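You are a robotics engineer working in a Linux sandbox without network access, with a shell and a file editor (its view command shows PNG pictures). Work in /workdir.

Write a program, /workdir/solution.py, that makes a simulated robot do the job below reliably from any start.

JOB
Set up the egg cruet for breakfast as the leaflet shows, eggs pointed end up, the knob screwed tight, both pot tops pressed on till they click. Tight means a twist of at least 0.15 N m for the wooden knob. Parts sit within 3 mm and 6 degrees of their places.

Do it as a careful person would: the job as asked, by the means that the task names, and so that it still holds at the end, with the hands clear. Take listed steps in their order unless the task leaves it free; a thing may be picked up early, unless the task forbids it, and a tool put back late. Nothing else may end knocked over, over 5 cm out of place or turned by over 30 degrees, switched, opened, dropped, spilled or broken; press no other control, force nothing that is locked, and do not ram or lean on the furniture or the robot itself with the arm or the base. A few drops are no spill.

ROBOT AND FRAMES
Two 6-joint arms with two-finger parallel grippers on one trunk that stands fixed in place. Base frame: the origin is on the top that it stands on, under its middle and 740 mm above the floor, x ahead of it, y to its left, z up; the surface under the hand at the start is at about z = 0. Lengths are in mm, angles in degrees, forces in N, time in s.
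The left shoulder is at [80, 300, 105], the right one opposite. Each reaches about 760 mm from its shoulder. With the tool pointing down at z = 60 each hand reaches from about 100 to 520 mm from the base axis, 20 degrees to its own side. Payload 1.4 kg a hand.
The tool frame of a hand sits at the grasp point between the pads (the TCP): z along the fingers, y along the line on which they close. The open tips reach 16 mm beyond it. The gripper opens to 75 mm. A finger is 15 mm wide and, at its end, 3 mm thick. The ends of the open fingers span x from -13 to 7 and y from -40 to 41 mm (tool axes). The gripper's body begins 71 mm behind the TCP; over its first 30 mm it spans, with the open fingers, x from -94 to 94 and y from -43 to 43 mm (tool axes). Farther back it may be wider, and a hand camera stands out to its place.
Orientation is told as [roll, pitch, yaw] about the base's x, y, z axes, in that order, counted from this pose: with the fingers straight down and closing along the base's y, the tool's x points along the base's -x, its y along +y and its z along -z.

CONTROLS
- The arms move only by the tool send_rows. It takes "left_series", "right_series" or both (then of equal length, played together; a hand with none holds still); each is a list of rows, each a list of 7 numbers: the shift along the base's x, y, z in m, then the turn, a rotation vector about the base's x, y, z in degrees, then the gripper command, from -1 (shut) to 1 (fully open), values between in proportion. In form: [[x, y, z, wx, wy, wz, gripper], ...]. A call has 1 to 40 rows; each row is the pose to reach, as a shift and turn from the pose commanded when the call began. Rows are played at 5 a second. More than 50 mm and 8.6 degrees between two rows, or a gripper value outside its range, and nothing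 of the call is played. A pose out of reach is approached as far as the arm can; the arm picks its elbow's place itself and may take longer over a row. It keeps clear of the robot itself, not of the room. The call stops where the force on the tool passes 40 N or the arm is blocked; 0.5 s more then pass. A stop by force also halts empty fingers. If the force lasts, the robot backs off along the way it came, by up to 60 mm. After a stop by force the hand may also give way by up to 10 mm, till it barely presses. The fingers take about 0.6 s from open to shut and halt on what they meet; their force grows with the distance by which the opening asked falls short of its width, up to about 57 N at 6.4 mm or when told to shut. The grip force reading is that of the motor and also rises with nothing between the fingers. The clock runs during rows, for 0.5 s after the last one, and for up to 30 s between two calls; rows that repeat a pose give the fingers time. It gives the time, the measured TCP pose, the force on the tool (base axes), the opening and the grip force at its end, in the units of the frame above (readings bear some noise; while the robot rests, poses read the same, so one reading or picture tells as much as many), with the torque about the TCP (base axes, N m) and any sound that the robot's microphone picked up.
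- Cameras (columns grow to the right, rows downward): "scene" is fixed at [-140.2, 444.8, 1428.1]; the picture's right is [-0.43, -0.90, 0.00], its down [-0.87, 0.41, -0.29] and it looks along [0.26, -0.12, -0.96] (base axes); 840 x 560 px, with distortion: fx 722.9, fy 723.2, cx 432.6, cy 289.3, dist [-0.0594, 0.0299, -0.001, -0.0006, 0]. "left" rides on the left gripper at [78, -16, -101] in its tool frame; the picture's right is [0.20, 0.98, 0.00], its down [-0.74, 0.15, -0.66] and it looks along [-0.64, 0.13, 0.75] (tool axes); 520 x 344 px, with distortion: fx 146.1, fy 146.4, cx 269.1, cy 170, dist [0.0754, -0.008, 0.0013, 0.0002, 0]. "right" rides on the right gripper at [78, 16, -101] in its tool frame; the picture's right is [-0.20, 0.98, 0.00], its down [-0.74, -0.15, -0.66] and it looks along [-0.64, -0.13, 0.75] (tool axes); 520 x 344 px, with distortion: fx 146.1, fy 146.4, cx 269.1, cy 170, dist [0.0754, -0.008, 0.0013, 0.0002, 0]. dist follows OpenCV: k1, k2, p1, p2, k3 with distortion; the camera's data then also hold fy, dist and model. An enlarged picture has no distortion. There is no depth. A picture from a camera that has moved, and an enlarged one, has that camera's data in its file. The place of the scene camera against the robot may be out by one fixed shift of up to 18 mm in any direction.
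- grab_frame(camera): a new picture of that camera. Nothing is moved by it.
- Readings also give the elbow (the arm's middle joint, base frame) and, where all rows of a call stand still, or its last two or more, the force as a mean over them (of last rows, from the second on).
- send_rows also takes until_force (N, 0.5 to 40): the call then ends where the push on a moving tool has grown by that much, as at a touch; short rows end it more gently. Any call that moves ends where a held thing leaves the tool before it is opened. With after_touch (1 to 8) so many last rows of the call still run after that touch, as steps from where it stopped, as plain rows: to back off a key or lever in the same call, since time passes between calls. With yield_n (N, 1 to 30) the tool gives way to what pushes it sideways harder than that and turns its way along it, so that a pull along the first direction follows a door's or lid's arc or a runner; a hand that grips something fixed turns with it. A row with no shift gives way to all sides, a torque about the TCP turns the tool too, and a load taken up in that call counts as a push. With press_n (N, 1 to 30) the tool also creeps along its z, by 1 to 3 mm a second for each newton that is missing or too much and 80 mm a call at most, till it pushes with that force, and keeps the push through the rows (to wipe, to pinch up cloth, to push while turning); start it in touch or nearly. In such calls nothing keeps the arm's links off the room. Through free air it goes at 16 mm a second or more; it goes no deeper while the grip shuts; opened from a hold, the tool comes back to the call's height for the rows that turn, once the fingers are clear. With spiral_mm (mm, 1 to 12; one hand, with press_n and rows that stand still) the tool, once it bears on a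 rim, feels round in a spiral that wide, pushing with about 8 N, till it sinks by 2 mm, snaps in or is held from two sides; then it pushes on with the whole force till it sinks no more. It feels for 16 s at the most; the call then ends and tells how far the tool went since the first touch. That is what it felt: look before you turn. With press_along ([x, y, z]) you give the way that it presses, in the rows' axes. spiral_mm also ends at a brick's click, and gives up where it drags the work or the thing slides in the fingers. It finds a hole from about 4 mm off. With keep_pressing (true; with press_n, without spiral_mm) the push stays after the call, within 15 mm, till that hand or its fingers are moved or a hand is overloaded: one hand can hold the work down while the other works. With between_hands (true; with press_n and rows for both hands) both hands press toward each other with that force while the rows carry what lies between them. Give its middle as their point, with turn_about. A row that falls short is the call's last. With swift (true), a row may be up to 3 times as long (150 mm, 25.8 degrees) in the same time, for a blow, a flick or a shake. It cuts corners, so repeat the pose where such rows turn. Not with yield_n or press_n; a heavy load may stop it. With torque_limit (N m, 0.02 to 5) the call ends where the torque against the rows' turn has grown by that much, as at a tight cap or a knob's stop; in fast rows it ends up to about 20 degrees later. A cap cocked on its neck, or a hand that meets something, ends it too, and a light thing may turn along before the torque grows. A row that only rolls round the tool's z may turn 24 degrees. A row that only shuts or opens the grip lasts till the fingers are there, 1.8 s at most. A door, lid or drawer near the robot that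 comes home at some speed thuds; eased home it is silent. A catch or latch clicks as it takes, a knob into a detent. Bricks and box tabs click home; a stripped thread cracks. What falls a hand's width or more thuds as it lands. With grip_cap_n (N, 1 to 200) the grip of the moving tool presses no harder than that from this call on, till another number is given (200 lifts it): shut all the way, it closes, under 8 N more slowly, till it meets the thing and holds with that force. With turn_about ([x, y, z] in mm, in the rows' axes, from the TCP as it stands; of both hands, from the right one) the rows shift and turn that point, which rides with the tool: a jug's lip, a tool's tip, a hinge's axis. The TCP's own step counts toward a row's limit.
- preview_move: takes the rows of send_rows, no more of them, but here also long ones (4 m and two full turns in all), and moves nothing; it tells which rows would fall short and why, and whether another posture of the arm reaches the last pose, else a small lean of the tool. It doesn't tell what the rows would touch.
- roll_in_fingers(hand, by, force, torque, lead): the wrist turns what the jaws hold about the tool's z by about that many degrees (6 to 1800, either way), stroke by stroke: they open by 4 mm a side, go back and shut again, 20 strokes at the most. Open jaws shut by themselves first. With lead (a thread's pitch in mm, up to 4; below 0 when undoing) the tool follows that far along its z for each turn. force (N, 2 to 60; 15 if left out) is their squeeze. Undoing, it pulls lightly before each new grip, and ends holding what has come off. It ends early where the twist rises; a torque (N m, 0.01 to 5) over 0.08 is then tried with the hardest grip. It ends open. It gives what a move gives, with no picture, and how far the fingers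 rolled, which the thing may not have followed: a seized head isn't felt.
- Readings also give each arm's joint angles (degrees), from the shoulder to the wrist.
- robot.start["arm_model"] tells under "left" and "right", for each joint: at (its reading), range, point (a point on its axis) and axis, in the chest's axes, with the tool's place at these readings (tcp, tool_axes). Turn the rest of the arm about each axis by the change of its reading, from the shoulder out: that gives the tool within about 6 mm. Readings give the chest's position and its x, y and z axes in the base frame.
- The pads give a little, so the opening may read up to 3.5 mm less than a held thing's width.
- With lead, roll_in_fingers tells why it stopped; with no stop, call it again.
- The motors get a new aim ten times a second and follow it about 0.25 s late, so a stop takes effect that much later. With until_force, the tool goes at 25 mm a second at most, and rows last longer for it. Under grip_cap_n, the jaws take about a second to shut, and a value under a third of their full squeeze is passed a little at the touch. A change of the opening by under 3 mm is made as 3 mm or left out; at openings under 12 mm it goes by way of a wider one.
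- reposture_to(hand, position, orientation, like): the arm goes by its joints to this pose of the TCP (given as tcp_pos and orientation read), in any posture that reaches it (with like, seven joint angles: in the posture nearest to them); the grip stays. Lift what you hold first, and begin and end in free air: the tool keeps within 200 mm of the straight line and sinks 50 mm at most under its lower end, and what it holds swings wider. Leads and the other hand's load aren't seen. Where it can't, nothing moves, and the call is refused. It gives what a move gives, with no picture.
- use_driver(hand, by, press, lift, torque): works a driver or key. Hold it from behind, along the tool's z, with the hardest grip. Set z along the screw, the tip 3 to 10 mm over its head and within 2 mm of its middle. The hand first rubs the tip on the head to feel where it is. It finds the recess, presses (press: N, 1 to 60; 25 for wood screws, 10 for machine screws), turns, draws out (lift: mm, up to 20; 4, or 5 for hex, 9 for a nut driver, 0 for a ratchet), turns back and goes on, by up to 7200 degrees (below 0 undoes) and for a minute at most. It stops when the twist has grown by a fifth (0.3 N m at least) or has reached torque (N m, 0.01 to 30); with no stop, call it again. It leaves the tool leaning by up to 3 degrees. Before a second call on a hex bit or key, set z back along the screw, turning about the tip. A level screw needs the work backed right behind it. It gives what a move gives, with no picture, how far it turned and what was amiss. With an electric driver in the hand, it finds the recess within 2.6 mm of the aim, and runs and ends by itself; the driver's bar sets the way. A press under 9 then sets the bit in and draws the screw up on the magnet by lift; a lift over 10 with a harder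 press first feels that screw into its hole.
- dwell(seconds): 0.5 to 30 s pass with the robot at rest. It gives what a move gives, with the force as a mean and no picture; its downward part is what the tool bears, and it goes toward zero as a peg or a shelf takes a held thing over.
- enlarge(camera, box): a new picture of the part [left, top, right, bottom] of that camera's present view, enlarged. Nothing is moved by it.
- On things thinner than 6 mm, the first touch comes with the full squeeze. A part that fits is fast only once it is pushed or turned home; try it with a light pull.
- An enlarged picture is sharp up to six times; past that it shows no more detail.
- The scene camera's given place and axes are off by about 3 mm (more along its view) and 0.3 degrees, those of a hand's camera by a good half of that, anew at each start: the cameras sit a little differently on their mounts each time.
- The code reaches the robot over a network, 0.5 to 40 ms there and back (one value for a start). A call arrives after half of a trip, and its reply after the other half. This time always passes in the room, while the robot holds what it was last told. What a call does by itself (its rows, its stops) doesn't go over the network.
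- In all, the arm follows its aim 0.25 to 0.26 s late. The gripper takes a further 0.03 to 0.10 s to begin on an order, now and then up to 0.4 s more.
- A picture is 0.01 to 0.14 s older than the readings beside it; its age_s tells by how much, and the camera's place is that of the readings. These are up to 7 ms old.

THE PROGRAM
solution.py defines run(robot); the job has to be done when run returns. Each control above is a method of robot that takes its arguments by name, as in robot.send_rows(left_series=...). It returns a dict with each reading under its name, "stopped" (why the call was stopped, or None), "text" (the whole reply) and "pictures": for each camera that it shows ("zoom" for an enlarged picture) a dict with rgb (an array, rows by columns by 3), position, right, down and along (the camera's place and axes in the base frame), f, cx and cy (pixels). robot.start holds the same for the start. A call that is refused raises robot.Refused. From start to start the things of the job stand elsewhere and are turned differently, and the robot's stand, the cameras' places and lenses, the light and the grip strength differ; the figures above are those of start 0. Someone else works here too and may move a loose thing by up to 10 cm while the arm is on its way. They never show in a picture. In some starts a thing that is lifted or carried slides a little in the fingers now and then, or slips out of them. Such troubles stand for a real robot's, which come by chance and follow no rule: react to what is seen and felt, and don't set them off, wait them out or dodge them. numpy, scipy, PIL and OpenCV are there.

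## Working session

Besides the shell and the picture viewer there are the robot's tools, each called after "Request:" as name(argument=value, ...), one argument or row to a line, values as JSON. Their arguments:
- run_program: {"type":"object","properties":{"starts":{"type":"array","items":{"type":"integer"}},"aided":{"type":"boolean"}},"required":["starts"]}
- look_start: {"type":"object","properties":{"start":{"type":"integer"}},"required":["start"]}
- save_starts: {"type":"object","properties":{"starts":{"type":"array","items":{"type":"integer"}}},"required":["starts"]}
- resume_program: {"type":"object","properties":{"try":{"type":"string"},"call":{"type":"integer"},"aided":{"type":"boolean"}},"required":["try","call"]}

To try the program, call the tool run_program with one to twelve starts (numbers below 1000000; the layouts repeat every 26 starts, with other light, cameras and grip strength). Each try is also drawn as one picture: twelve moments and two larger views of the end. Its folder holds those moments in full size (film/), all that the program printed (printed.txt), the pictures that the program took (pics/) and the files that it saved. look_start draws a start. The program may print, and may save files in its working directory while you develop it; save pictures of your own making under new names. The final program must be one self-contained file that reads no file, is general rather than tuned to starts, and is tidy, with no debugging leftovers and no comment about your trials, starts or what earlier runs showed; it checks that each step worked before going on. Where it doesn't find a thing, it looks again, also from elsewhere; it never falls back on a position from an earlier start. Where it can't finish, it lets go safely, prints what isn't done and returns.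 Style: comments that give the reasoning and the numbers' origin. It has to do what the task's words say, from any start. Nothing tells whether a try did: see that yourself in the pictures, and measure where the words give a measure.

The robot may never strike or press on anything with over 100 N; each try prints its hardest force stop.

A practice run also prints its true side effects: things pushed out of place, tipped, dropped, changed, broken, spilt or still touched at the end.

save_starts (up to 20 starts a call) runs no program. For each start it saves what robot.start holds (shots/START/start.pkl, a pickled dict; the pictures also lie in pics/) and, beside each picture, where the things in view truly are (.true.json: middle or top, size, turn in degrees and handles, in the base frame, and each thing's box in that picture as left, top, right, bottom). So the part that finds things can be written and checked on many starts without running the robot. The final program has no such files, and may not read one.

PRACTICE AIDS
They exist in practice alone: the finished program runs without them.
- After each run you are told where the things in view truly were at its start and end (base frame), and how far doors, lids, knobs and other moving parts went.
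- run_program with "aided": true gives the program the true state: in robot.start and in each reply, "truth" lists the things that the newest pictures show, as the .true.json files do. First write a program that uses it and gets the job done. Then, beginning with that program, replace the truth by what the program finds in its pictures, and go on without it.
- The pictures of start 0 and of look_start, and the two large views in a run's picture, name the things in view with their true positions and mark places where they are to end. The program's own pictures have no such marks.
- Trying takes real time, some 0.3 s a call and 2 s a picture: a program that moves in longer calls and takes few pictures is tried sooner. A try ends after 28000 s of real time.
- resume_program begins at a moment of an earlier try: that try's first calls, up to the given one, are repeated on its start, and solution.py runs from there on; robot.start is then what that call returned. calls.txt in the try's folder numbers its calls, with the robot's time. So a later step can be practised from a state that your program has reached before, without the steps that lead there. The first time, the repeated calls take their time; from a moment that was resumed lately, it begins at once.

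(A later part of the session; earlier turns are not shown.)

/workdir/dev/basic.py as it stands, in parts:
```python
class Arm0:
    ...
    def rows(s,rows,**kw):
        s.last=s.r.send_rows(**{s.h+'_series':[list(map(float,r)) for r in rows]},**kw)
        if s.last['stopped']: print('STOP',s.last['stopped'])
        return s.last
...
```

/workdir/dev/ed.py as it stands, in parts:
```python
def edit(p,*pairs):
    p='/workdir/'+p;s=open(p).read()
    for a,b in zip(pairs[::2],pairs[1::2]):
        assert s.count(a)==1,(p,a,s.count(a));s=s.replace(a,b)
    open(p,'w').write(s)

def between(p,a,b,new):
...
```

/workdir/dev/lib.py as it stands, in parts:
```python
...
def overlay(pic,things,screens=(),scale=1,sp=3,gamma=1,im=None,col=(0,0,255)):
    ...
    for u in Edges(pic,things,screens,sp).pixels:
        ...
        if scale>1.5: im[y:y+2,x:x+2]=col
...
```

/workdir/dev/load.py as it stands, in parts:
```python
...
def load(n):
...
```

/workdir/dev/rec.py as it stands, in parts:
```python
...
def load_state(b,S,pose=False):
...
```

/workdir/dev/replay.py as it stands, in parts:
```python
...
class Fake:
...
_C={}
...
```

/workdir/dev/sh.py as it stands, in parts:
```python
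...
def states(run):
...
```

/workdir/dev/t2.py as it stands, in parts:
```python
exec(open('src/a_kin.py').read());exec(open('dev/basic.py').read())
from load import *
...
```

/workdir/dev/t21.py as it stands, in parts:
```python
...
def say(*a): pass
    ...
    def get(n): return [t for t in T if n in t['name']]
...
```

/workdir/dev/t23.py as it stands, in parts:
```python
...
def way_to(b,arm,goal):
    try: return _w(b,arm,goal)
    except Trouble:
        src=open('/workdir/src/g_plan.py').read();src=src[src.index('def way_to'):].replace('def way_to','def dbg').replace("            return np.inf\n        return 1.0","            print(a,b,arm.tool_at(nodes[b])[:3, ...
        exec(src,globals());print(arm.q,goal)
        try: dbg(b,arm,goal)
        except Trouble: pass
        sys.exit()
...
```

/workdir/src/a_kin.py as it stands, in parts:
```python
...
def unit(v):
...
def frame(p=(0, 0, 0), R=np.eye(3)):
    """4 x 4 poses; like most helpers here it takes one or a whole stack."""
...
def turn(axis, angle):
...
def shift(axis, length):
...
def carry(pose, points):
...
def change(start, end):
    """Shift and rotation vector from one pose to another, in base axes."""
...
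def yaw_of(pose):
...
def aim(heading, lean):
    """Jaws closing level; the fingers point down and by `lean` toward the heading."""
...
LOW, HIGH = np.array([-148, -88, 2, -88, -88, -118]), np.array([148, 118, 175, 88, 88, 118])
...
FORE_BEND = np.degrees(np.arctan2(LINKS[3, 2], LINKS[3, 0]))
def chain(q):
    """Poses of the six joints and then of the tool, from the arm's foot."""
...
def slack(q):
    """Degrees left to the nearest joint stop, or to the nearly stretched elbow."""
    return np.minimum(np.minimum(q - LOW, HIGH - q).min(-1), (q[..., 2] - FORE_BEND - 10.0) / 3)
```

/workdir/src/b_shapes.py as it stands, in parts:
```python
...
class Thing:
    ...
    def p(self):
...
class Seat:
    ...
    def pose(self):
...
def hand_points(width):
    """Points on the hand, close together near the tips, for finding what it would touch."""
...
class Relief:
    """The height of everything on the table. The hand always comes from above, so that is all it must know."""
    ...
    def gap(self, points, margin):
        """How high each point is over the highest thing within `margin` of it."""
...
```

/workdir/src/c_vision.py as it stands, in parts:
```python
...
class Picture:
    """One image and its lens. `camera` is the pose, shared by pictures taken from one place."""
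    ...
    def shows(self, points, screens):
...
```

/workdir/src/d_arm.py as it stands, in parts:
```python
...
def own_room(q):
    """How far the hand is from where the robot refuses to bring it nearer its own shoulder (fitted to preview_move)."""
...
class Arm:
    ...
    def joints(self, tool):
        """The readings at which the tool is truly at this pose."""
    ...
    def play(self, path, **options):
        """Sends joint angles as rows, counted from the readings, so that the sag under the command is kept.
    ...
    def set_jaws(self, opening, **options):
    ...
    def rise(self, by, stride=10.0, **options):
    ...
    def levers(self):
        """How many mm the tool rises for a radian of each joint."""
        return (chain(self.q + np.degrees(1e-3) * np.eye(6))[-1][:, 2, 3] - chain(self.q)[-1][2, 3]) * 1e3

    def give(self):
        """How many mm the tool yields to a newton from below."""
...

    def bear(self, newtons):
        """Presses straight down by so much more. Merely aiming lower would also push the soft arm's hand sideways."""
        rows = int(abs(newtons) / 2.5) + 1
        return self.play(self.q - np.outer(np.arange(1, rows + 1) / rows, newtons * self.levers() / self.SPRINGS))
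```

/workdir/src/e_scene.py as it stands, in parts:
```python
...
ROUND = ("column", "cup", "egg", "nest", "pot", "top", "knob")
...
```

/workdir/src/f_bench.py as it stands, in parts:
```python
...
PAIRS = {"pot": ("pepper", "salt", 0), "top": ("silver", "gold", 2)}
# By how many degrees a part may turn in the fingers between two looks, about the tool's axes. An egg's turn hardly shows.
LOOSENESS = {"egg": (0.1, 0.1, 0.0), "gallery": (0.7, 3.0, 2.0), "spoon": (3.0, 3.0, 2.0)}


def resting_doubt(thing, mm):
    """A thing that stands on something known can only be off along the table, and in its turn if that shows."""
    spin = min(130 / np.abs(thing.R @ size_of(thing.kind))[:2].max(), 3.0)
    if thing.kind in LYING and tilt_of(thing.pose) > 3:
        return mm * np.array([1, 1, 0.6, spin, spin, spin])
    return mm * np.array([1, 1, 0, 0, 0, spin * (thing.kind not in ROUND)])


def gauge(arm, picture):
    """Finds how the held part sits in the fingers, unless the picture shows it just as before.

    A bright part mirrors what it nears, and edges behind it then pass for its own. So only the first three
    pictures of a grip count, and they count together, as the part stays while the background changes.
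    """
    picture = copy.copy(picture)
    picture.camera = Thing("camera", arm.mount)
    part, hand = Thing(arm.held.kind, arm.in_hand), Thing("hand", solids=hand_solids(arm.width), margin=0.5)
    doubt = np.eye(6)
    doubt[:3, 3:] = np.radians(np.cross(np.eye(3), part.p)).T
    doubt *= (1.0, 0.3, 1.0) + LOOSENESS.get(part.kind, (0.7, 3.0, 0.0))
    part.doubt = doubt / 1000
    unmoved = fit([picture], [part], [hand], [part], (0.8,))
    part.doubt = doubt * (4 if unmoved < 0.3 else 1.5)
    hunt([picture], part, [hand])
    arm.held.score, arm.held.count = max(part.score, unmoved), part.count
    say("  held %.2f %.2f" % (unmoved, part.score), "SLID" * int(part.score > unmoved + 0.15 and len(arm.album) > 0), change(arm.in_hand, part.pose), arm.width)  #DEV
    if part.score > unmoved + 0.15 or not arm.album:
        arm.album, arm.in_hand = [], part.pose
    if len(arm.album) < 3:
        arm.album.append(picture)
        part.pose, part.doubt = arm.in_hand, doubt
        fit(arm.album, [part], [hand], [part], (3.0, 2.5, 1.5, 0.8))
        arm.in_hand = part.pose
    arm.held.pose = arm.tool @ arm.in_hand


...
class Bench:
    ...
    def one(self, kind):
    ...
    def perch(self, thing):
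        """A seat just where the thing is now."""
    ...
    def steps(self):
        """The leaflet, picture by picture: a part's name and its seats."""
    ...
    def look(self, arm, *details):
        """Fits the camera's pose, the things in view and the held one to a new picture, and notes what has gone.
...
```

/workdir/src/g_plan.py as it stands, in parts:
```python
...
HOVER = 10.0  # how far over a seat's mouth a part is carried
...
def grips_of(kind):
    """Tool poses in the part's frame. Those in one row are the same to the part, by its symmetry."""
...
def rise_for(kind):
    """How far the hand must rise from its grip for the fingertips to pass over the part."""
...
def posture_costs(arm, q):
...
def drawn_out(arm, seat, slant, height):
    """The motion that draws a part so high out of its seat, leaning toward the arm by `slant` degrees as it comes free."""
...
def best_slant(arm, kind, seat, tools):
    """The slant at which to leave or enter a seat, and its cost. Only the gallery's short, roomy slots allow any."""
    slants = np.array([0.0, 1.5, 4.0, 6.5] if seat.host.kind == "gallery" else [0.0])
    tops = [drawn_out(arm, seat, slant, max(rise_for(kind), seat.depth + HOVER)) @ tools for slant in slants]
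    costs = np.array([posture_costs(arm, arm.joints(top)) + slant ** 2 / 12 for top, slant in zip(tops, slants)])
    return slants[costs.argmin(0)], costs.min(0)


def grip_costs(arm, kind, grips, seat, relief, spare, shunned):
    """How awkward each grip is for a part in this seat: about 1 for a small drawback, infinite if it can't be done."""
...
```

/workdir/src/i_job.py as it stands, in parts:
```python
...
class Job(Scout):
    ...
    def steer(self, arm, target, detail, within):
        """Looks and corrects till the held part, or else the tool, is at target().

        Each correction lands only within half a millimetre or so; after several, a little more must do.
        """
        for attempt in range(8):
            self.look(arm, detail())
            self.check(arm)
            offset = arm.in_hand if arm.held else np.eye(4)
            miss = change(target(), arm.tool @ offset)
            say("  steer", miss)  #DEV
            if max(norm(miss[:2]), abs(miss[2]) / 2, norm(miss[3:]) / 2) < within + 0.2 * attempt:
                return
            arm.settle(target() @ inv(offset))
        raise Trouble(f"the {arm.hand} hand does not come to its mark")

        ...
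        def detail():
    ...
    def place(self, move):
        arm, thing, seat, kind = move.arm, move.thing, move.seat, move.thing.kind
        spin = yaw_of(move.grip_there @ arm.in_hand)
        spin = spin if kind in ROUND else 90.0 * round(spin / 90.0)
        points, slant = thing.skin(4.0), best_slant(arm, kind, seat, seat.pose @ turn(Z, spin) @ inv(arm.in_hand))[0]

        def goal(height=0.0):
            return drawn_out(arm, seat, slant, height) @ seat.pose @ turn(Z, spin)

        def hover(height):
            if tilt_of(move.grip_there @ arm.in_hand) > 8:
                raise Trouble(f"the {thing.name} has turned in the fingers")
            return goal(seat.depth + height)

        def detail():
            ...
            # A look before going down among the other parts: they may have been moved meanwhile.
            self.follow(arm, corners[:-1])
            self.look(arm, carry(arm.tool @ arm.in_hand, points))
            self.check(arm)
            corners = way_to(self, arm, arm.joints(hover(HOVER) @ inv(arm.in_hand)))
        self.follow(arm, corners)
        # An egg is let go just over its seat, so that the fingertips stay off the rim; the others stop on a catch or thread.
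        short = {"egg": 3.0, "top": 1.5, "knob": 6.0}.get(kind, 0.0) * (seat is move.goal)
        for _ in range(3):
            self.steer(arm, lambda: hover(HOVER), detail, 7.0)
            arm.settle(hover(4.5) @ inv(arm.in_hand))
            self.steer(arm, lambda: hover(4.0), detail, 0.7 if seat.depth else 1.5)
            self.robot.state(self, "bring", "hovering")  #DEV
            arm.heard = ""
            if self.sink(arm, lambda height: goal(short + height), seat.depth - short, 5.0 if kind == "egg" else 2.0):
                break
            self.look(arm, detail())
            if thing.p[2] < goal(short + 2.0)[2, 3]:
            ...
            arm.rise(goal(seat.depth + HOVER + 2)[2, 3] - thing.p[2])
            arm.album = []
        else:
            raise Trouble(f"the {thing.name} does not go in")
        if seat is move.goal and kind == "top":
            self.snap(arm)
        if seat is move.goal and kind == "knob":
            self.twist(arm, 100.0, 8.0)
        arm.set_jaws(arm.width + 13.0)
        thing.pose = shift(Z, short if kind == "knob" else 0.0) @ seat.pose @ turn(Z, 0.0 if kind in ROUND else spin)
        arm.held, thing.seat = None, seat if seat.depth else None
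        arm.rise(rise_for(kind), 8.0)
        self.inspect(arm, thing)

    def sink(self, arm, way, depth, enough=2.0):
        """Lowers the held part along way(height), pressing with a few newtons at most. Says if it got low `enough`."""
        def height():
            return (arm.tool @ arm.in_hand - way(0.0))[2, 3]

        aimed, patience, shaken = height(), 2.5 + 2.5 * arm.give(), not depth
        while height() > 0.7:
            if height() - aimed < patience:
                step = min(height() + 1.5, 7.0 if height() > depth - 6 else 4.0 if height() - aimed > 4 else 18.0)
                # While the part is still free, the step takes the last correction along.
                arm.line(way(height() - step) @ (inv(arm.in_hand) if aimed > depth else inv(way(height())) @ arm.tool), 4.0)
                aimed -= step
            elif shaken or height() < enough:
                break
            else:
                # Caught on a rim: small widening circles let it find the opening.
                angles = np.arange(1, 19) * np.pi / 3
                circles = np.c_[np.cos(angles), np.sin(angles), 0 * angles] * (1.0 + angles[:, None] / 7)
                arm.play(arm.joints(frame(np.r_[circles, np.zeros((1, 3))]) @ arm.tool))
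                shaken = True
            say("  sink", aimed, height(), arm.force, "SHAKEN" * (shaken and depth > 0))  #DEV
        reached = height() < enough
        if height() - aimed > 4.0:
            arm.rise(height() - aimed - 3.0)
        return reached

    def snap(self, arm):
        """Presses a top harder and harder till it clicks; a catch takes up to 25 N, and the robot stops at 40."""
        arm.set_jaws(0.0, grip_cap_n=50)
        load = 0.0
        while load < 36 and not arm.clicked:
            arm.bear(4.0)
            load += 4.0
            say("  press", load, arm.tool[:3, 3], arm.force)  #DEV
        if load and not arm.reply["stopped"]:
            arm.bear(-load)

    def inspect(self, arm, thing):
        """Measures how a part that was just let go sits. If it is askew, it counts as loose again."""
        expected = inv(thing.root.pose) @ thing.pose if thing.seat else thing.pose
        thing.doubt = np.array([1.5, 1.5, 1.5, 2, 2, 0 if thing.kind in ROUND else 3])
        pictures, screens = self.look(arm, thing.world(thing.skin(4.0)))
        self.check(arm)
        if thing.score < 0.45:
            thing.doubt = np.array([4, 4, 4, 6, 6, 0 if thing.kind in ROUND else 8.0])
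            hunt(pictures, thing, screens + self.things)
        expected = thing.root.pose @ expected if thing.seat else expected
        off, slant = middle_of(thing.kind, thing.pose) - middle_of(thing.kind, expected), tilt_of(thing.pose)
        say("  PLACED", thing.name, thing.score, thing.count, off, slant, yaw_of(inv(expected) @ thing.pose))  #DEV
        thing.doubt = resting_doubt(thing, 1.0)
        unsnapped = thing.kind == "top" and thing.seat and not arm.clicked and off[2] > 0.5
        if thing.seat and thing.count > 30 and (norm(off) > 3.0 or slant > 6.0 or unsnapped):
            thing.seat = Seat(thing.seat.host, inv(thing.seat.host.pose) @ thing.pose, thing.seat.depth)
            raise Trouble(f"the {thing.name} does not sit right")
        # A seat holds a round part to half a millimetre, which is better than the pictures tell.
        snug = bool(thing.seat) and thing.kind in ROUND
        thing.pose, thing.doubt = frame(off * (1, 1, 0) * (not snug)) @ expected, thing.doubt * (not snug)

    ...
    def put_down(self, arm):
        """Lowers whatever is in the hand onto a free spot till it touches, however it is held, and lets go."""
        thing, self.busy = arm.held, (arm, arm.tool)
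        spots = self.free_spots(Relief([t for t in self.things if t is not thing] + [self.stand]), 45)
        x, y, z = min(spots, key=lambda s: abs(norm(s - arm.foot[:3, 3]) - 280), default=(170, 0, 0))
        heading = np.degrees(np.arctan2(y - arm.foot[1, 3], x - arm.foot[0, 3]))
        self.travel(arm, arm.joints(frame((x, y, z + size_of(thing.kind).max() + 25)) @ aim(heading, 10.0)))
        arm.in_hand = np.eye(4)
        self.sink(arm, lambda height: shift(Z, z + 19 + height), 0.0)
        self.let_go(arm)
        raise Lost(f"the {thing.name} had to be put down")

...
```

```bash
cd /workdir && export OMP_NUM_THREADS=1 && cat > /tmp/e.py <<'EOF'
exec(open('dev/ed.py').read())
edit('src/a_kin.py','''    """Degrees left to the nearest joint stop, or to the nearly stretched elbow."""
    return np.minimum(np.minimum(q - LOW, HIGH - q).min(-1), (q[..., 2] - FORE_BEND - 10.0) / 3)''',
'''    """Degrees left to the nearest joint stop, or to the stretched elbow, near which the arm no longer follows its rows.

    The command lies a centimetre over the sagging arm, so it is the more stretched the steeper the arm points upward.
    """
    bend = q[..., 2] - FORE_BEND
    steepness = np.maximum(90 - q[..., 1] - bend / 2, 10)
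    return np.minimum(np.minimum(q - LOW, HIGH - q).min(-1), (bend - 6 - 0.4 * steepness) / 3)''')
between('src/d_arm.py','    def bear(self, newtons):',None,'') if 0 else None
s=open('src/d_arm.py').read()
s=s[:s.index('    def bear(self, newtons):')]+'''    def pressing(self, newtons):
        """The change of the joints' aims that presses straight down. Merely aiming lower would also push the soft arm's hand outward."""
        return -newtons * self.levers() / self.SPRINGS

    def nudge(self, by, rows):
        return self.play(self.q + np.outer(np.sin(np.pi / 2 * np.arange(1, rows + 1) / rows), by))

    def bear(self, newtons):
        return self.nudge(self.pressing(newtons), int(abs(newtons) / 2.5) + 1)
'''
s=s.replace('''        """How many mm the tool rises for a radian of each joint."""
        return (chain(self.q + np.degrees(1e-3) * np.eye(6))[-1][:, 2, 3] - chain(self.q)[-1][2, 3]) * 1e3''','''        """How many mm the tool rises for a radian of each joint."""
        return (chain(self.q + np.degrees(1e-3) * np.eye(6))[-1][:, 2, 3] - chain(self.q)[-1][2, 3]) * 1e3''')
open('src/d_arm.py','w').write(s)
edit('src/f_bench.py','''# By how many degrees a part may turn in the fingers between two looks, about the tool's axes. An egg's turn hardly shows.
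LOOSENESS = {"egg": (0.1, 0.1, 0.0), "gallery": (0.7, 3.0, 2.0), "spoon": (3.0, 3.0, 2.0)}''',
'''# By how many degrees a part may turn in the fingers between two looks, about the tool's axes. An egg's turn hardly shows.
LOOSENESS = {"egg": (0.1, 0.1, 0.0), "gallery": (0.7, 3.0, 2.0), "spoon": (3.0, 3.0, 3.0)}
# Pictures don't tell how these are turned about their own axis. A spoon seen from the front looks the same within
# 5 degrees; the hole that it came from tells better.
SPINLESS = ROUND + ("spoon",)''',
'spin * (thing.kind not in ROUND)])','spin * (thing.kind not in SPINLESS)])',
'''    doubt *= (1.0, 0.3, 1.0) + LOOSENESS.get(part.kind, (0.7, 3.0, 0.0))
''','''    doubt *= (1.0, 0.3, 1.0) + LOOSENESS.get(part.kind, (0.7, 3.0, 0.0))
    if part.kind == "spoon":
        doubt[:, 3:] = doubt[:, 3:] @ part.R * (1, 1, 0)
''')
edit('src/g_plan.py','''    tops = [drawn_out(arm, seat, slant, max(rise_for(kind), seat.depth + HOVER)) @ tools for slant in slants]
    costs = np.array([posture_costs(arm, arm.joints(top)) + slant ** 2 / 12 for top, slant in zip(tops, slants)])
''','''
    def cost(slant, height):
        return posture_costs(arm, arm.joints(drawn_out(arm, seat, slant, height) @ tools)) + slant ** 2 / 12

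    # The way is hardest at its top, or where the leaning begins.
    costs = np.array([np.maximum(cost(s, max(rise_for(kind), seat.depth + HOVER)), cost(s, seat.depth - 5 * s)) for s in slants])
''')
edit('src/i_job.py','''        def goal(height=0.0):
            return drawn_out(arm, seat, slant, height) @ seat.pose @ turn(Z, spin)
''','''        # Pressed onto a slot's near rim a spoon slides in, on the far rim it slides off; so it is aimed a little short.
        aims = [1.0, 2.0, 0.0, 1.0, 2.5] if kind == "spoon" else [0.0] * 3

        def goal(height=0.0):
            inward = unit((arm.foot - seat.pose)[:3, 3] * (1, 1, 0))
            return shift(inward, aims[0]) @ drawn_out(arm, seat, slant, height) @ seat.pose @ turn(Z, spin)
''','''@ inv(arm.in_hand))[0]

        # Pressed''','''@ inv(arm.in_hand))[0]
        # Pressed''','''        for _ in range(3):
            self.steer(arm, lambda: hover(HOVER), detail, 7.0)''','''        while aims:
            self.steer(arm, lambda: hover(HOVER), detail, 7.0)''',
'''            self.look(arm, detail())
            if thing.p[2] < goal(short + 2.0)[2, 3]:
                break
            arm.rise(goal(seat.depth + HOVER + 2)[2, 3] - thing.p[2])
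            arm.album = []
''','''            self.look(arm, detail())
            if thing.p[2] < goal(short + 2.0)[2, 3] and norm(change(goal(), thing.pose)[:2]) < 6:
                break
            heights = np.linspace(thing.p[2] - goal()[2, 3], seat.depth + HOVER + 2, int(seat.depth / 10) + 4)
            arm.play(arm.joints(goal(heights[1:]) @ inv(goal(heights[0])) @ arm.tool))
            arm.album = []
            del aims[0]
''','''        arm.set_jaws(arm.width + 13.0)
        thing.pose = shift(Z, short if kind == "knob" else 0.0) @ seat.pose @ turn(Z, 0.0 if kind in ROUND else spin)
''','''        spin = yaw_of(inv(seat.pose) @ arm.tool @ arm.in_hand) if kind == "spoon" else spin * (kind not in ROUND)
        arm.set_jaws(arm.width + 13.0)
        thing.pose = shift(Z, short if kind == "knob" else 0.0) @ seat.pose @ turn(Z, spin)
''',
'0 if thing.kind in ROUND else 3])','0 if thing.kind in SPINLESS else 3])',
'0 if thing.kind in ROUND else 8.0])','0 if thing.kind in SPINLESS else 8.0])',
'''        if thing.seat and thing.count > 30 and (norm(off) > 3.0 or slant > 6.0 or unsnapped):''',
'''        # A spoon hangs straight by itself once it is in its slot, and its distance from the camera is hard to tell.
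        askew = norm(off) > (5.0 if thing.kind == "spoon" else 3.0) or slant > 6.0
        if thing.seat and thing.count > 30 and (askew or unsnapped):''',
'''        # A seat holds a round part to half a millimetre, which is better than the pictures tell.
        snug = bool(thing.seat) and thing.kind in ROUND
        thing.pose, thing.doubt = frame(off * (1, 1, 0) * (not snug)) @ expected, thing.doubt * (not snug)''',
'''        # A seat holds a part to half a millimetre, which is better than the pictures tell; but for the gallery's.
        snug = bool(thing.seat) and thing.kind != "gallery"
        thing.pose, thing.doubt = frame(off * (1, 1, 0) * (not snug)) @ expected, thing.doubt * (not snug or thing.kind == "spoon")''')
between('src/i_job.py','    def sink(self','    def snap(self','''    def sink(self, arm, way, depth, enough=2.0):
        """Lowers the held part along way(height), pressing with a few newtons at most. Says if it got low `enough`."""
        def height():
            return (arm.tool @ arm.in_hand - way(0.0))[2, 3]

        def on_course():
            return norm(change(way(height()), arm.tool @ arm.in_hand)[:2]) < 7.0 or not depth

        def command(lag):
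            """Joint friction alone makes the hand lag by up to 4 mm. More is resistance, and is met with a straight push."""
            push = height() - aimed - 3.0 if lag > 5.0 else 0.0
            return arm.joints(way(aimed + push) @ inv(arm.in_hand)) + arm.pressing(push / arm.give())

        # A spoon is not shaken: its tip would stay put and its bowl turn in the fingers.
        aimed, sent, patience, shaken = height(), arm.q, 3.0 + 3.0 * arm.give(), not depth or arm.held.kind == "spoon"
        while height() > 0.7 and on_course():
            lag = height() - aimed
            if lag < patience:
                step = min(height() + 1.5, 7.0 if height() > depth - 6 else 4.0 if lag > 4 else 18.0)
                aimed -= step
                before, sent = sent, command(lag)
                arm.nudge(sent - before, int(step / 4) + 3)
            elif shaken or height() < enough:
                break
            else:
                # Caught on a rim: small widening circles let it find the opening.
                angles = np.arange(1, 19) * np.pi / 3
                circles = np.c_[np.cos(angles), np.sin(angles), 0 * angles] * (1.0 + angles[:, None] / 7)
                arm.play(arm.joints(frame(np.r_[circles, np.zeros((1, 3))]) @ arm.tool))
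                shaken = True
                say("  SHAKEN")  #DEV
            say("  sink", aimed, height(), arm.force, change(way(height()), arm.tool @ arm.in_hand))  #DEV
        reached = height() < enough and on_course()
        if height() - aimed > 4.0:
            aimed = height() - 3.0
            arm.nudge(command(0.0) - sent, 4)
        if not reached:  #DEV
            say("  MISSED", height())  #DEV
        return reached

''')
edit('src/i_job.py','''        arm.in_hand = np.eye(4)
        self.sink(arm, lambda height: shift(Z, z + 19 + height), 0.0)
''','''        arm.in_hand, low = np.eye(4), frame((x, y, z + 19)) @ aim(heading, 10.0)
        self.sink(arm, lambda height: shift(Z, height) @ low, 0.0)
''')
EOF
python /tmp/e.py; cat dev/ed.py; cat dev/t21.py; cat dev/build.py; cat dev/m_full.py
```

```text
def edit(p,*pairs):
    p='/workdir/'+p;s=open(p).read()
    for a,b in zip(pairs[::2],pairs[1::2]):
        assert s.count(a)==1,(p,a,s.count(a));s=s.replace(a,b)
    open(p,'w').write(s)

def between(p,a,b,new):
    p='/workdir/'+p;s=open(p).read();assert s.count(a)==1,a;i=s.index(a);j=s.index(b,i) if b else len(s);open(p,'w').write(s[:i]+new+s[j:])
# offline planning of the whole job on worlds made from the truth
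exec(open('/workdir/dev/replay.py').read())
def say(*a): pass
def world(s):
    st=pickle.load(open(f'/workdir/shots/{s}/start.pkl','rb'));f=Fake.__new__(Fake);f.start=st;job=Job(f)
    T=[t for c in('scene','left','right') for t in json.load(open(f'/workdir/shots/{s}/pics/000_{c}.true.json'))['things']]
    def add(kind,x,y,yaw=0.,tilt=0):
        w=[t for t in job.parts if t.kind==kind and not t.known]
        if w and all(norm(t.p[:2]-(x,y))>10 for t in job.all(kind)): job.adopt(w[0],Thing(kind,frame((x,y,0))@turn(Z,float(yaw))@resting(kind,tilt)))
    def get(n): return [t for t in T if n in t['name']]
    b=get('base')[0];c=get('column')[0];g=get('gallery')[0];gx,gy,_=g['centre']
    add('base',*b['centre'][:2],b['yaw']);job.ring_shades=[-1. if abs(wrap(yaw_of(job.one('base').pose)-b['yaw']))<5 else 1.]
    add('tray',c['centre'][0]-95,c['centre'][1]+86,c['yaw']+90);add('tray',gx,gy-67.5);add('block',gx+105,gy-68);add('leaflet',515,b['centre'][1],0,30)
    for k,n in(('cup','cup'),('egg','boiled'),('gallery','gallery'),('column','column'),('pot','pepper'),('pot','salt')):
        for t in get(n): add(k,*t['centre'][:2],t['yaw'])
    add('top',gx-90,gy-159);add('top',gx-90,gy-93);add('knob',gx-100,gy-8,s*77%360,90*(s%3>0))
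    for k in('cup','egg'):
        for d in ((-190,90),(-190,170),(-95,85),(-95,170)): add(k,*(np.array(c['centre'][:2])+d))
    for a in job.arms: a.q=posture(0.)
    return job
def dry(job):
    o=[]
    def travel(arm,q):
        try: n=len(way_to(job,arm,q))
        except Trouble as e: o.append('NOWAY!%s%s%s%s'%(arm.hand,arm.tool[:3,3].round(),arm.tool_at(q)[:3,3].round(),own_room(np.array([arm.q,q])).round()))
        arm.q=q
    job.travel=travel
    def pick(m):
        a,t=m.arm,m.thing;job.park(job.other(a));a.jaws=opening_for(t.kind,m.grip,8.);travel(a,a.joints(shift(Z,rise_for(t.kind))@t.pose@m.grip))
        a.held,a.in_hand,a.width=t,inv(m.grip),width_at(t.kind,m.grip);se=job.perch(t);a.q=a.joints(drawn_out(a,se,best_slant(a,t.kind,se,t.pose@m.grip)[0],se.depth+HOVER)@t.pose@m.grip);t.seat=None
    def place(m):
        a,t=m.arm,m.thing;g=m.seat.pose@m.grip_there@a.in_hand;travel(a,a.joints(drawn_out(a,m.seat,best_slant(a,t.kind,m.seat,m.seat.pose@m.grip_there)[0],m.seat.depth+HOVER)@g@inv(a.in_hand)))
        t.pose=g;t.seat=m.seat if m.seat.depth else None;a.held=None;a.width+=13;a.jaws=a.width;a.q=a.joints(shift(Z,rise_for(t.kind))@g@inv(a.in_hand))
        o.append('%s%s%.0f%s'%(t.name[:3],a.hand[0].upper(),m.cost,('ef'[int(abs(m.grip[0,1])>.7)] if t.kind=='spoon' else '')+('' if m.seat is m.goal else '>')))
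    job.pick,job.place=pick,place;job.tight=True
    try:
        while True:
            x=next(job.open_steps(),None)
            if not x: break
            job.bring(*x[1:])
    except Trouble as e: o.append('FAIL '+str(e))
    return o
if __name__=='__main__':
  for s in map(int,sys.argv[1:]):
    t0=time.time();o=dry(world(s));print(s,'%.0fs'%(time.time()-t0),*o,flush=True)
# build.py final | build.py main.py [RUN CALL]
import sys,glob,re,pickle,base64,zlib
sys.path.insert(0,'/workdir/dev')
src=''.join(open(f).read().rstrip('\n')+'\n\n\n' for f in sorted(glob.glob('/workdir/src/*.py')))
if sys.argv[1]=='final':
    src=''.join(l for l in src.splitlines(True) if '#DEV' not in l).rstrip('\n')+'\n'
else:
    src+=open('/workdir/dev/rec.py').read()+'\nSTATE=None\n'
    if len(sys.argv)>2:
        from load import rundir
        f=open(rundir(sys.argv[2])+'/states.pkl','rb');S=[]
        while True:
            try: S.append(pickle.load(f))
            except Exception: break
        s=[x for x in S if x[1] in('bring','look') and x[0]<=int(sys.argv[3])][-1];print('state at',s[0],s[1])
        src+='STATE=_pk.loads(_zl.decompress(_b64.b64decode(%r)))\n'%base64.b64encode(zlib.compress(pickle.dumps(s[3])))
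    src+=''.join(open('/workdir/dev/'+f).read()+'\n' for f in sys.argv[1].split(','))
open('/workdir/solution.py','w').write(src);compile(src,'s','exec');print(len(src.splitlines()),'lines')
def run(robot):
    import traceback,resource
    robot=Rec(robot);job=Job(robot)
    try:
        if STATE: load_state(job,STATE);job.work(Lost() if job.missing else None)
        else: job.assemble()
        job.finish()
    except Exception: say(traceback.format_exc());print('CRASH')
    robot.state(job,'bring','end');say("cpu",_time.process_time(),resource.getrusage(0).ru_maxrss//1024,"MB")
```

```bash
cd /workdir && export OMP_NUM_THREADS=1 && (python dev/t21.py $(seq 0 12) > /tmp/d1.txt 2>&1 & python dev/t21.py $(seq 13 25) > /tmp/d2.txt 2>&1; wait); cat /tmp/d1.txt /tmp/d2.txt | sed 's/cup[LR][0-5] //g; s/egg[LR][0-5] //g; s/spo//g' | cut -c1-230
```

```text
Still running in the background as job /tmp/bash_jobs.1000/583b8f20c1fb (pid 3130).
```

```bash
cat /tmp/bash_jobs.1000/583b8f20c1fb/stdout
```

```text
0 57s colL0 salL0 pepR0 silL1 golL1 galL1 knoL0 R20e> L9e L15e> L6e R3e L3e
1 62s colL0 salL0 pepR1 silL1 golL1 galL0 knoR6 R22e> L10e L16e> L6e R4e L3e
2 59s colL0 salL2 pepR0 silL3 golR1 galL1 knoR5 R17e> L7e L5e R4e R2e
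3 60s colL1 salR0 pepR0 silR1 golR1 galR0 knoR0 R11e> L3e R11f R1e R1e
4 66s colR1 salR0 pepR0 silR1 golR1 galR1 knoR4 R13e> L4e R10f R1e R2e
5 68s colL1 salR0 pepR3 silR1 golL2 galR2 knoR4 R22e> L13e R14e> L3e R4e R1e
6 71s colL0 salR0 pepR0 silR1 golR2 galR2 knoL0 R16e> L7e R12f R4e R1e
7 68s colL0 salL2 pepR0 silL3 golR1 galL2 knoL5 R23e> L14e L18e> L6e R11f R2e
8 62s colL0 salL0 pepR0 silL1 golL1 galL1 knoL5 R19e> L8e L15e> L5e R4e L3e
9 55s colL1 salL0 pepR0 silL1 golL1 galL1 knoL0 R18e> L6e L6e R3e L3e
10 57s colL1 salL2 pepR0 silL3 golR1 galL1 knoR4 R19e> L9e L7e R7e R1e
11 63s colL1 salL2 pepR0 silL3 golR1 galL1 knoR4 R19e> L8e L5e R3e R3e
12 65s colL0 salL0 pepR1 silL1 golL1 galL1 knoL0 R22e> L7e R6e L3e L3e
13 60s colL1 salL0 pepL1 silL1 golL1 galL1 knoR12> knoL4 R20e> L9e L16e> L6e R3e L3e
14 61s colL1 salL0 pepR0 silL1 golL1 galL1 knoL4 R19e> L7e L14e> L4e R4e L3e
15 60s colR0 salR0 pepR0 silR1 golR1 galR0 knoR0 R17e> L9e R9f R3e R1e
16 62s colL0 salR0 pepR0 silR2 golR1 galR0 knoR5 R21e> L13e R10e> L1e R1e R1e
17 70s colL0 salL2 pepR0 silL3 golR1 galL0 knoR13> knoL4 R19e> L9e L5e R5e R2e
18 67s colL0 salL0 pepR0 silL1 golL1 galL0 knoL0 R18e> L7e L16e> L6e R3e L3e
19 63s colL0 salL2 pepR0 silL3 golR1 galL2 knoR4 R17e> L7e L5e R4e R2e
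20 70s colR1 salR0 pepR0 silR1 golR1 galR0 knoR5 R26e> R17f R10f R4e R1e
21 58s colL0 salR2 pepR0 silR3 golR1 galL0 knoL0 R18e> L9e L5e R5e R1e
22 59s colL0 salR1 pepR0 silR2 golR1 galR1 knoR5 R24e> L15e R10e> L1e R1e R1e
23 56s colL0 salL0 pepR0 silL3 golL1 galL0 knoR4 R17e> L7e L3e L4e R2e
24 61s colL0 salL2 pepR0 silL3 golR1 galL1 knoL0 R19e> L10e L5e R3e R2e
25 68s colL0 salR0 pepL1 silR2 golL1 galL1 knoR7 R20e> L9e R3e L3e L4e
```

```bash
cd /workdir && export OMP_NUM_THREADS=1 && grep -n -E "knob" runs/025_start51/say.txt | cut -c1-150 | head -5; cat > dev/t33.py <<'EOF'
exec(open('/workdir/dev/replay.py').read())
L,P=load('25_51');S=states('25_51')
s=[x for x in S if x[1]=='bring' and x[2]==('knob',)][0]
job=Job(Fake(L,s[0]));load_state(job,s[3],True);k=job.one('knob');print(s[0],k.pose,job.stand.p)
print([t for l in L for t in l[3].get('truth') or [] if 'knob' in t['name']][:1])
relief=Relief([t for t in job.things if t is not k]+[job.stand]);G=grips_of('knob')
leans=[*range(-45, 56, 5)] + [-135, -120, -105, -90, -75, -60, 65, 75, 90, 105, 120, 135]
goal=dict(job.steps())['knob'][0]
for arm in job.arms:
    tools=k.pose@G;q=arm.joints(tools);up=arm.joints(shift(Z,rise_for('knob'))@tools)
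    c=grip_costs(arm,'knob',G,job.perch(k),relief,8.,[]);c2=grip_costs(arm,'knob',G,goal,relief,6.,[]).min(1)
    for r,col in zip(*np.nonzero((np.abs(tools[...,2,1])<.2)&(tools[...,2,2]<-.3))):
        pts=carry(tools[r,col],hand_points(42))
        print(arm.hand,leans[r],col,q[r,col].round(),'slack %.0f %.0f room %.0f %.0f gap %.0f'%(arm.slack(q[r,col]),arm.slack(up[r,col]),own_room(q[r,col]),own_room(up[r,col]),relief.gap(pts,2).min()),c[r,col].round(1),c2[r].round(1))
p=P['scene'];im=overlay(Picture(p,job.eye),[k,job.stand],scale=2);cv2.imwrite('dev/v/a.png',im[200:1000,400:1500])
EOF
rm -f dev/v/a.png; python dev/t33.py
```

```text
14:22 cand knob 1.01>1.15@52,-150/92 0.57>0.47@40,-130/0
284:325 look right 0.69  cam [-0.1  -0.82 -0.53 -0.02 -0.91 -0.48] leaflet0.12/73 knob0.33/30
329:378 look left 0.63  cam [-0.32 -0.18 -0.07 -0.03 -0.01  0.04] knob0.28/15
372:425 look left 0.50  cam [ 0.72 -0.52  1.07  0.    0.04 -0.08] pepper0.27/13 knob0.33/28
524:587 MOVE knob left inf [  55. -147.    8.] to [347. 146. 113.] lean -45 yaw 0 
587 [[  -0.16   -0.89   -0.42   54.88]
 [  -0.12   -0.4     0.91 -146.97]
 [  -0.98    0.19   -0.04    7.67]
 [   0.      0.      0.      1.  ]] [ -4.57 -12.12   0.  ]
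[]
left -45 11 [-102.   14.  124.   -2.   27.   26.] slack 32 30 room 237 230 gap -249 inf inf
left -45 12 [-97.  10. 132. -12.  14.  30.] slack 35 33 room 233 226 gap -242 inf inf
left -40 11 [-104.   14.  129.  -10.   30.   24.] slack 34 32 room 239 231 gap -556 inf inf
left -40 12 [-98.  10. 137. -21.  18.  29.] slack 36 34 room 237 229 gap -261 inf inf
left -35 11 [-105.   14.  134.  -20.   33.   22.] slack 36 34 room 243 233 gap -570 inf inf
left -35 12 [-100.   11.  141.  -30.   21.   29.] slack 33 36 room 242 233 gap -274 inf inf
left -30 11 [-106.   14.  138.  -30.   36.   20.] slack 36 36 room 247 236 gap -585 inf inf
left -30 12 [-101.   12.  144.  -39.   25.   28.] slack 30 32 room 248 238 gap -280 inf inf
left -25 11 [-107.   16.  142.  -42.   39.   17.] slack 32 34 room 252 241 gap -601 inf inf
left -25 12 [-103.   15.  147.  -50.   29.   26.] slack 27 29 room 248 244 gap -309 inf inf
left 25 0 [-110.   36.  151.  -72.   35. -150.] slack -32 -32 room 196 213 gap -312 inf 0.2
left 25 23 [-111.   35.  149.  -65.   42. -160.] slack -42 -42 room 210 227 gap -679 inf 0.2
left 30 0 [-109.   30.  150.  -61.   31. -148.] slack -30 -30 room 221 233 gap -304 inf 0.4
left 30 23 [-111.   29.  147.  -51.   40. -156.] slack -38 -39 room 235 234 gap -660 inf 0.4
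left 35 0 [-108.   24.  150.  -50.   28. -146.] slack -28 -28 room 237 232 gap -298 inf 0.6
left 35 23 [-110.   24.  145.  -39.   37. -153.] slack -35 -35 room 239 234 gap -642 inf 0.6
left 40 0 [-106.   19.  148.  -39.   24. -145.] slack -27 -27 room 237 232 gap -283 inf 0.8
left 40 23 [-109.   20.  143.  -27.   34. -151.] slack -33 -33 room 239 235 gap -623 inf 0.8
left 45 0 [-105.   16.  146.  -29.   20. -144.] slack -26 -26 room 237 233 gap -262 inf 1.1
left 45 23 [-109.   17.  140.  -17.   31. -148.] slack -30 -31 room 240 236 gap -606 inf 1.1
left 50 0 [-104.   13.  143.  -20.   16. -144.] slack -26 -26 room 237 234 gap -242 inf 1.4
left 50 23 [-108.   16.  136.   -7.   28. -147.] slack -29 -29 room 241 238 gap -588 inf 1.4
left 55 0 [-102.   12.  140.  -11.   12. -144.] slack -26 -26 room 238 235 gap -221 inf 1.7
left 55 23 [-107.   15.  132.    2.   25. -146.] slack -28 -28 room 243 240 gap -255 inf 1.7
left -135 11 [-86.  85.  13. 121. -13.  18.] slack -35 -38 room 33 32 gap -134 inf inf
left -135 12 [-84.  85.  13. 119. -22.   6.] slack -33 -36 room 23 21 gap -123 inf inf
left -120 11 [-88.  79.  13. 111.  -9.  22.] slack -26 -29 room 47 41 gap -100 inf inf
left -120 12 [-84.  79.  13. 109. -20.  12.] slack -23 -26 room 43 37 gap -8 inf inf
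left -105 11 [-90.  63.  37.  90.  -3.  25.] slack -4 -14 room 103 74 gap -5 inf inf
left -105 12 [-85.  54.  54.  77. -16.  17.] slack 9 2 room 129 108 gap -7 inf inf
left -90 11 [-92.  43.  69.  64.   3.  27.] slack 14 11 room 181 163 gap -4 inf inf
left -90 12 [-87.  37.  80.  53. -11.  22.] slack 17 15 room 194 179 gap -7 inf inf
left -75 11 [-95.  30.  90.  43.  10.  28.] slack 21 18 room 223 211 gap -156 inf inf
left -75 12 [-89.  25. 100.  31.  -4.  26.] slack 24 22 room 224 216 gap -113 inf inf
left -60 11 [-98.  20. 108.  22.  19.  28.] slack 27 24 room 237 233 gap -220 inf inf
left -60 12 [-92.  15. 117.  10.   4.  29.] slack 29 27 room 228 224 gap -188 inf inf
left 65 0 [ -99.   11.  132.    5.    5. -145.] slack -27 -27 room 242 240 gap -177 inf 2.4
left 65 23 [-104.   16.  123.   18.   18. -145.] slack -27 -27 room 248 246 gap -222 inf 2.4
left 75 0 [ -96.   13.  122.   20.   -2. -148.] slack -30 -30 room 247 246 gap -112 inf 3.1
left 75 23 [-102.   19.  113.   33.   12. -145.] slack -27 -27 room 254 253 gap -133 inf 3.1
left 90 0 [ -92.   21.  106.   42.  -11. -153.] slack -35 -35 room 259 258 gap -24 inf inf
left 90 23 [ -98.   27.   96.   53.    3. -147.] slack -29 -29 room 267 266 gap -20 inf inf
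left 105 0 [ -89.   33.   86.   65.  -17. -159.] slack -41 -41 room 273 273 gap -8 inf inf
left 105 23 [ -94.   39.   76.   74.   -5. -150.] slack -32 -32 room 281 281 gap -5 inf inf
left 120 0 [ -86.   49.   62.   89.  -21. -166.] slack -48 -48 room 288 288 gap -8 inf inf
left 120 23 [ -92.   55.   49.   98.  -11. -155.] slack -37 -37 room 288 270 gap -69 inf inf
left 135 0 [ -85.   78.   13.  126.  -23. -173.] slack -55 -55 room 227 217 gap -127 inf inf
left 135 23 [ -89.   78.   13.  127.  -15. -160.] slack -42 -45 room 216 206 gap -136 inf inf
right -45 11 [ 101.   22.  116.   90.  -15. -172.] slack -55 -55 room 60 47 gap -249 inf inf
right -45 12 [  93.   25.  113.   92.  -10. -156.] slack -39 -39 room 60 47 gap -242 inf inf
right -40 11 [ 102.   26.  113.   94.  -15. -173.] slack -57 -57 room 60 48 gap -556 inf inf
right -40 12 [  95.   29.  110.   96.  -11. -158.] slack -41 -41 room 61 48 gap -261 inf inf
right -35 11 [ 102.   31.  110.   98.  -15. -175.] slack -58 -58 room 61 49 gap -570 inf inf
right -35 12 [  96.   33.  107.   99.  -12. -159.] slack -42 -42 room 62 50 gap -274 inf inf
right -30 11 [ 102.   36.  106.  101.  -15. -176.] slack -59 -59 room 61 50 gap -585 inf inf
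right -30 12 [  97.   38.  103.  103.  -13. -160.] slack -44 -44 room 63 52 gap -280 inf inf
right -25 11 [ 103.   40.  103.  105.  -15. -177.] slack -61 -61 room 62 52 gap -601 inf inf
right -25 12 [  98.   42.  101.  106.  -14. -162.] slack -45 -45 room 64 54 gap -309 inf inf
right 25 0 [101.  58.  91. 100. -10.  17.] slack -12 -17 room 53 46 gap -312 inf inf
right 25 23 [103.  58.  92.  99. -15.   3.] slack -11 -15 room 42 34 gap -679 inf inf
right 30 0 [101.  54.  93.  97.  -9.  18.] slack -9 -14 room 58 50 gap -304 inf inf
right 30 23 [103.  53.  94.  96. -15.   4.] slack -8 -12 room 46 38 gap -660 inf inf
right 35 0 [100.  50.  96.  94.  -8.  19.] slack -6 -11 room 61 53 gap -298 inf inf
right 35 23 [103.  49.  97.  92. -14.   5.] slack -4 -9 room 50 42 gap -642 inf inf
right 40 0 [99. 46. 98. 91. -7. 20.] slack -3 -8 room 65 57 gap -283 inf inf
right 40 23 [103.  45. 100.  88. -14.   6.] slack -0 -6 room 53 45 gap -623 inf inf
right 45 0 [ 99.  42. 101.  87.  -6.  20.] slack 1 -5 room 67 60 gap -262 inf 1.1
right 45 23 [103.  40. 103.  85. -14.   7.] slack 3 -2 room 56 48 gap -606 inf 1.1
right 50 0 [ 98.  38. 104.  84.  -5.  21.] slack 4 -2 room 69 62 gap -242 inf 1.4
right 50 23 [102.  35. 107.  81. -13.   9.] slack 7 1 room 57 50 gap -588 inf 1.4
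right 55 0 [ 97.  33. 107.  80.  -4.  22.] slack 8 1 room 71 64 gap -221 inf 1.7
right 55 23 [102.  31. 110.  77. -13.  10.] slack 11 4 room 58 52 gap -255 inf 1.7
right -135 11 [  40.  -49.  177.   37.   38. -108.] slack -2 5 room 3 -7 gap -134 inf inf
right -135 12 [  37.  -26.  170.   37.   42. -105.] slack 5 10 room 5 -5 gap -123 inf inf
right -120 11 [  61.  -51.  169.   44.   18. -127.] slack -10 -10 room 2 -5 gap -100 inf inf
right -120 12 [  51.  -31.  163.   46.   28. -118.] slack -2 -2 room 7 1 gap -8 inf inf
right -105 11 [  78.  -40.  160.   50.    3. -141.] slack -24 -24 room 7 5 gap -5 inf inf
right -105 12 [  64.  -25.  154.   53.   15. -129.] slack -13 -13 room 14 12 gap -7 inf inf
right -90 11 [  89.  -25.  149.   58.   -6. -152.] slack -35 -35 room 18 19 gap -4 inf inf
right -90 12 [  75.  -14.  144.   62.    5. -138.] slack -22 -22 room 26 26 gap -7 inf inf
right -75 11 [  95.   -9.  138.   68.  -11. -160.] slack -43 -43 room 34 36 gap -156 inf inf
right -75 12 [  83.   -2.  133.   71.   -2. -145.] slack -29 -29 room 42 44 gap -113 inf inf
right -60 11 [  99.    7.  127.   79.  -14. -166.] slack -50 -50 room 52 47 gap -220 inf inf
right -60 12 [  89.   11.  123.   81.   -7. -151.] slack -34 -34 room 59 46 gap -188 inf inf
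right 65 0 [ 95.  24. 113.  74.  -1.  24.] slack 14 8 room 70 65 gap -177 inf 2.4
right 65 23 [102.  21. 117.  70. -11.  12.] slack 18 11 room 57 52 gap -222 inf 2.4
right 75 0 [ 93.  16. 120.  67.   2.  26.] slack 21 14 room 67 64 gap -112 inf 3.1
right 75 23 [101.  11. 124.  62. -10.  15.] slack 26 18 room 51 50 gap -133 inf 3.1
right 90 0 [ 88.   2. 130.  57.   7.  29.] slack 31 23 room 45 54 gap -24 inf 5.3
right 90 23 [ 98.  -4. 135.  52.  -6.  19.] slack 34 28 room 27 38 gap -20 inf 5.3
right 105 0 [ 82. -11. 140.  48.  15.  33.] slack 35 31 room 24 27 gap -8 inf inf
right 105 23 [ 94. -19. 146.  42.  -0.  23.] slack 29 33 room 8 12 gap -5 inf inf
right 120 0 [ 73. -23. 150.  40.  24.  37.] slack 25 31 room 17 8 gap -8 inf inf
right 120 23 [ 87. -35. 156.  35.   8.  29.] slack 19 26 room 8 -1 gap -69 inf inf
right 135 0 [ 62. -34. 160.  33.  37.  42.] slack 15 22 room 27 7 gap -127 inf inf
right 135 23 [ 75. -51. 166.  30.  22.  35.] slack 9 16 room 26 6 gap -136 inf inf
```

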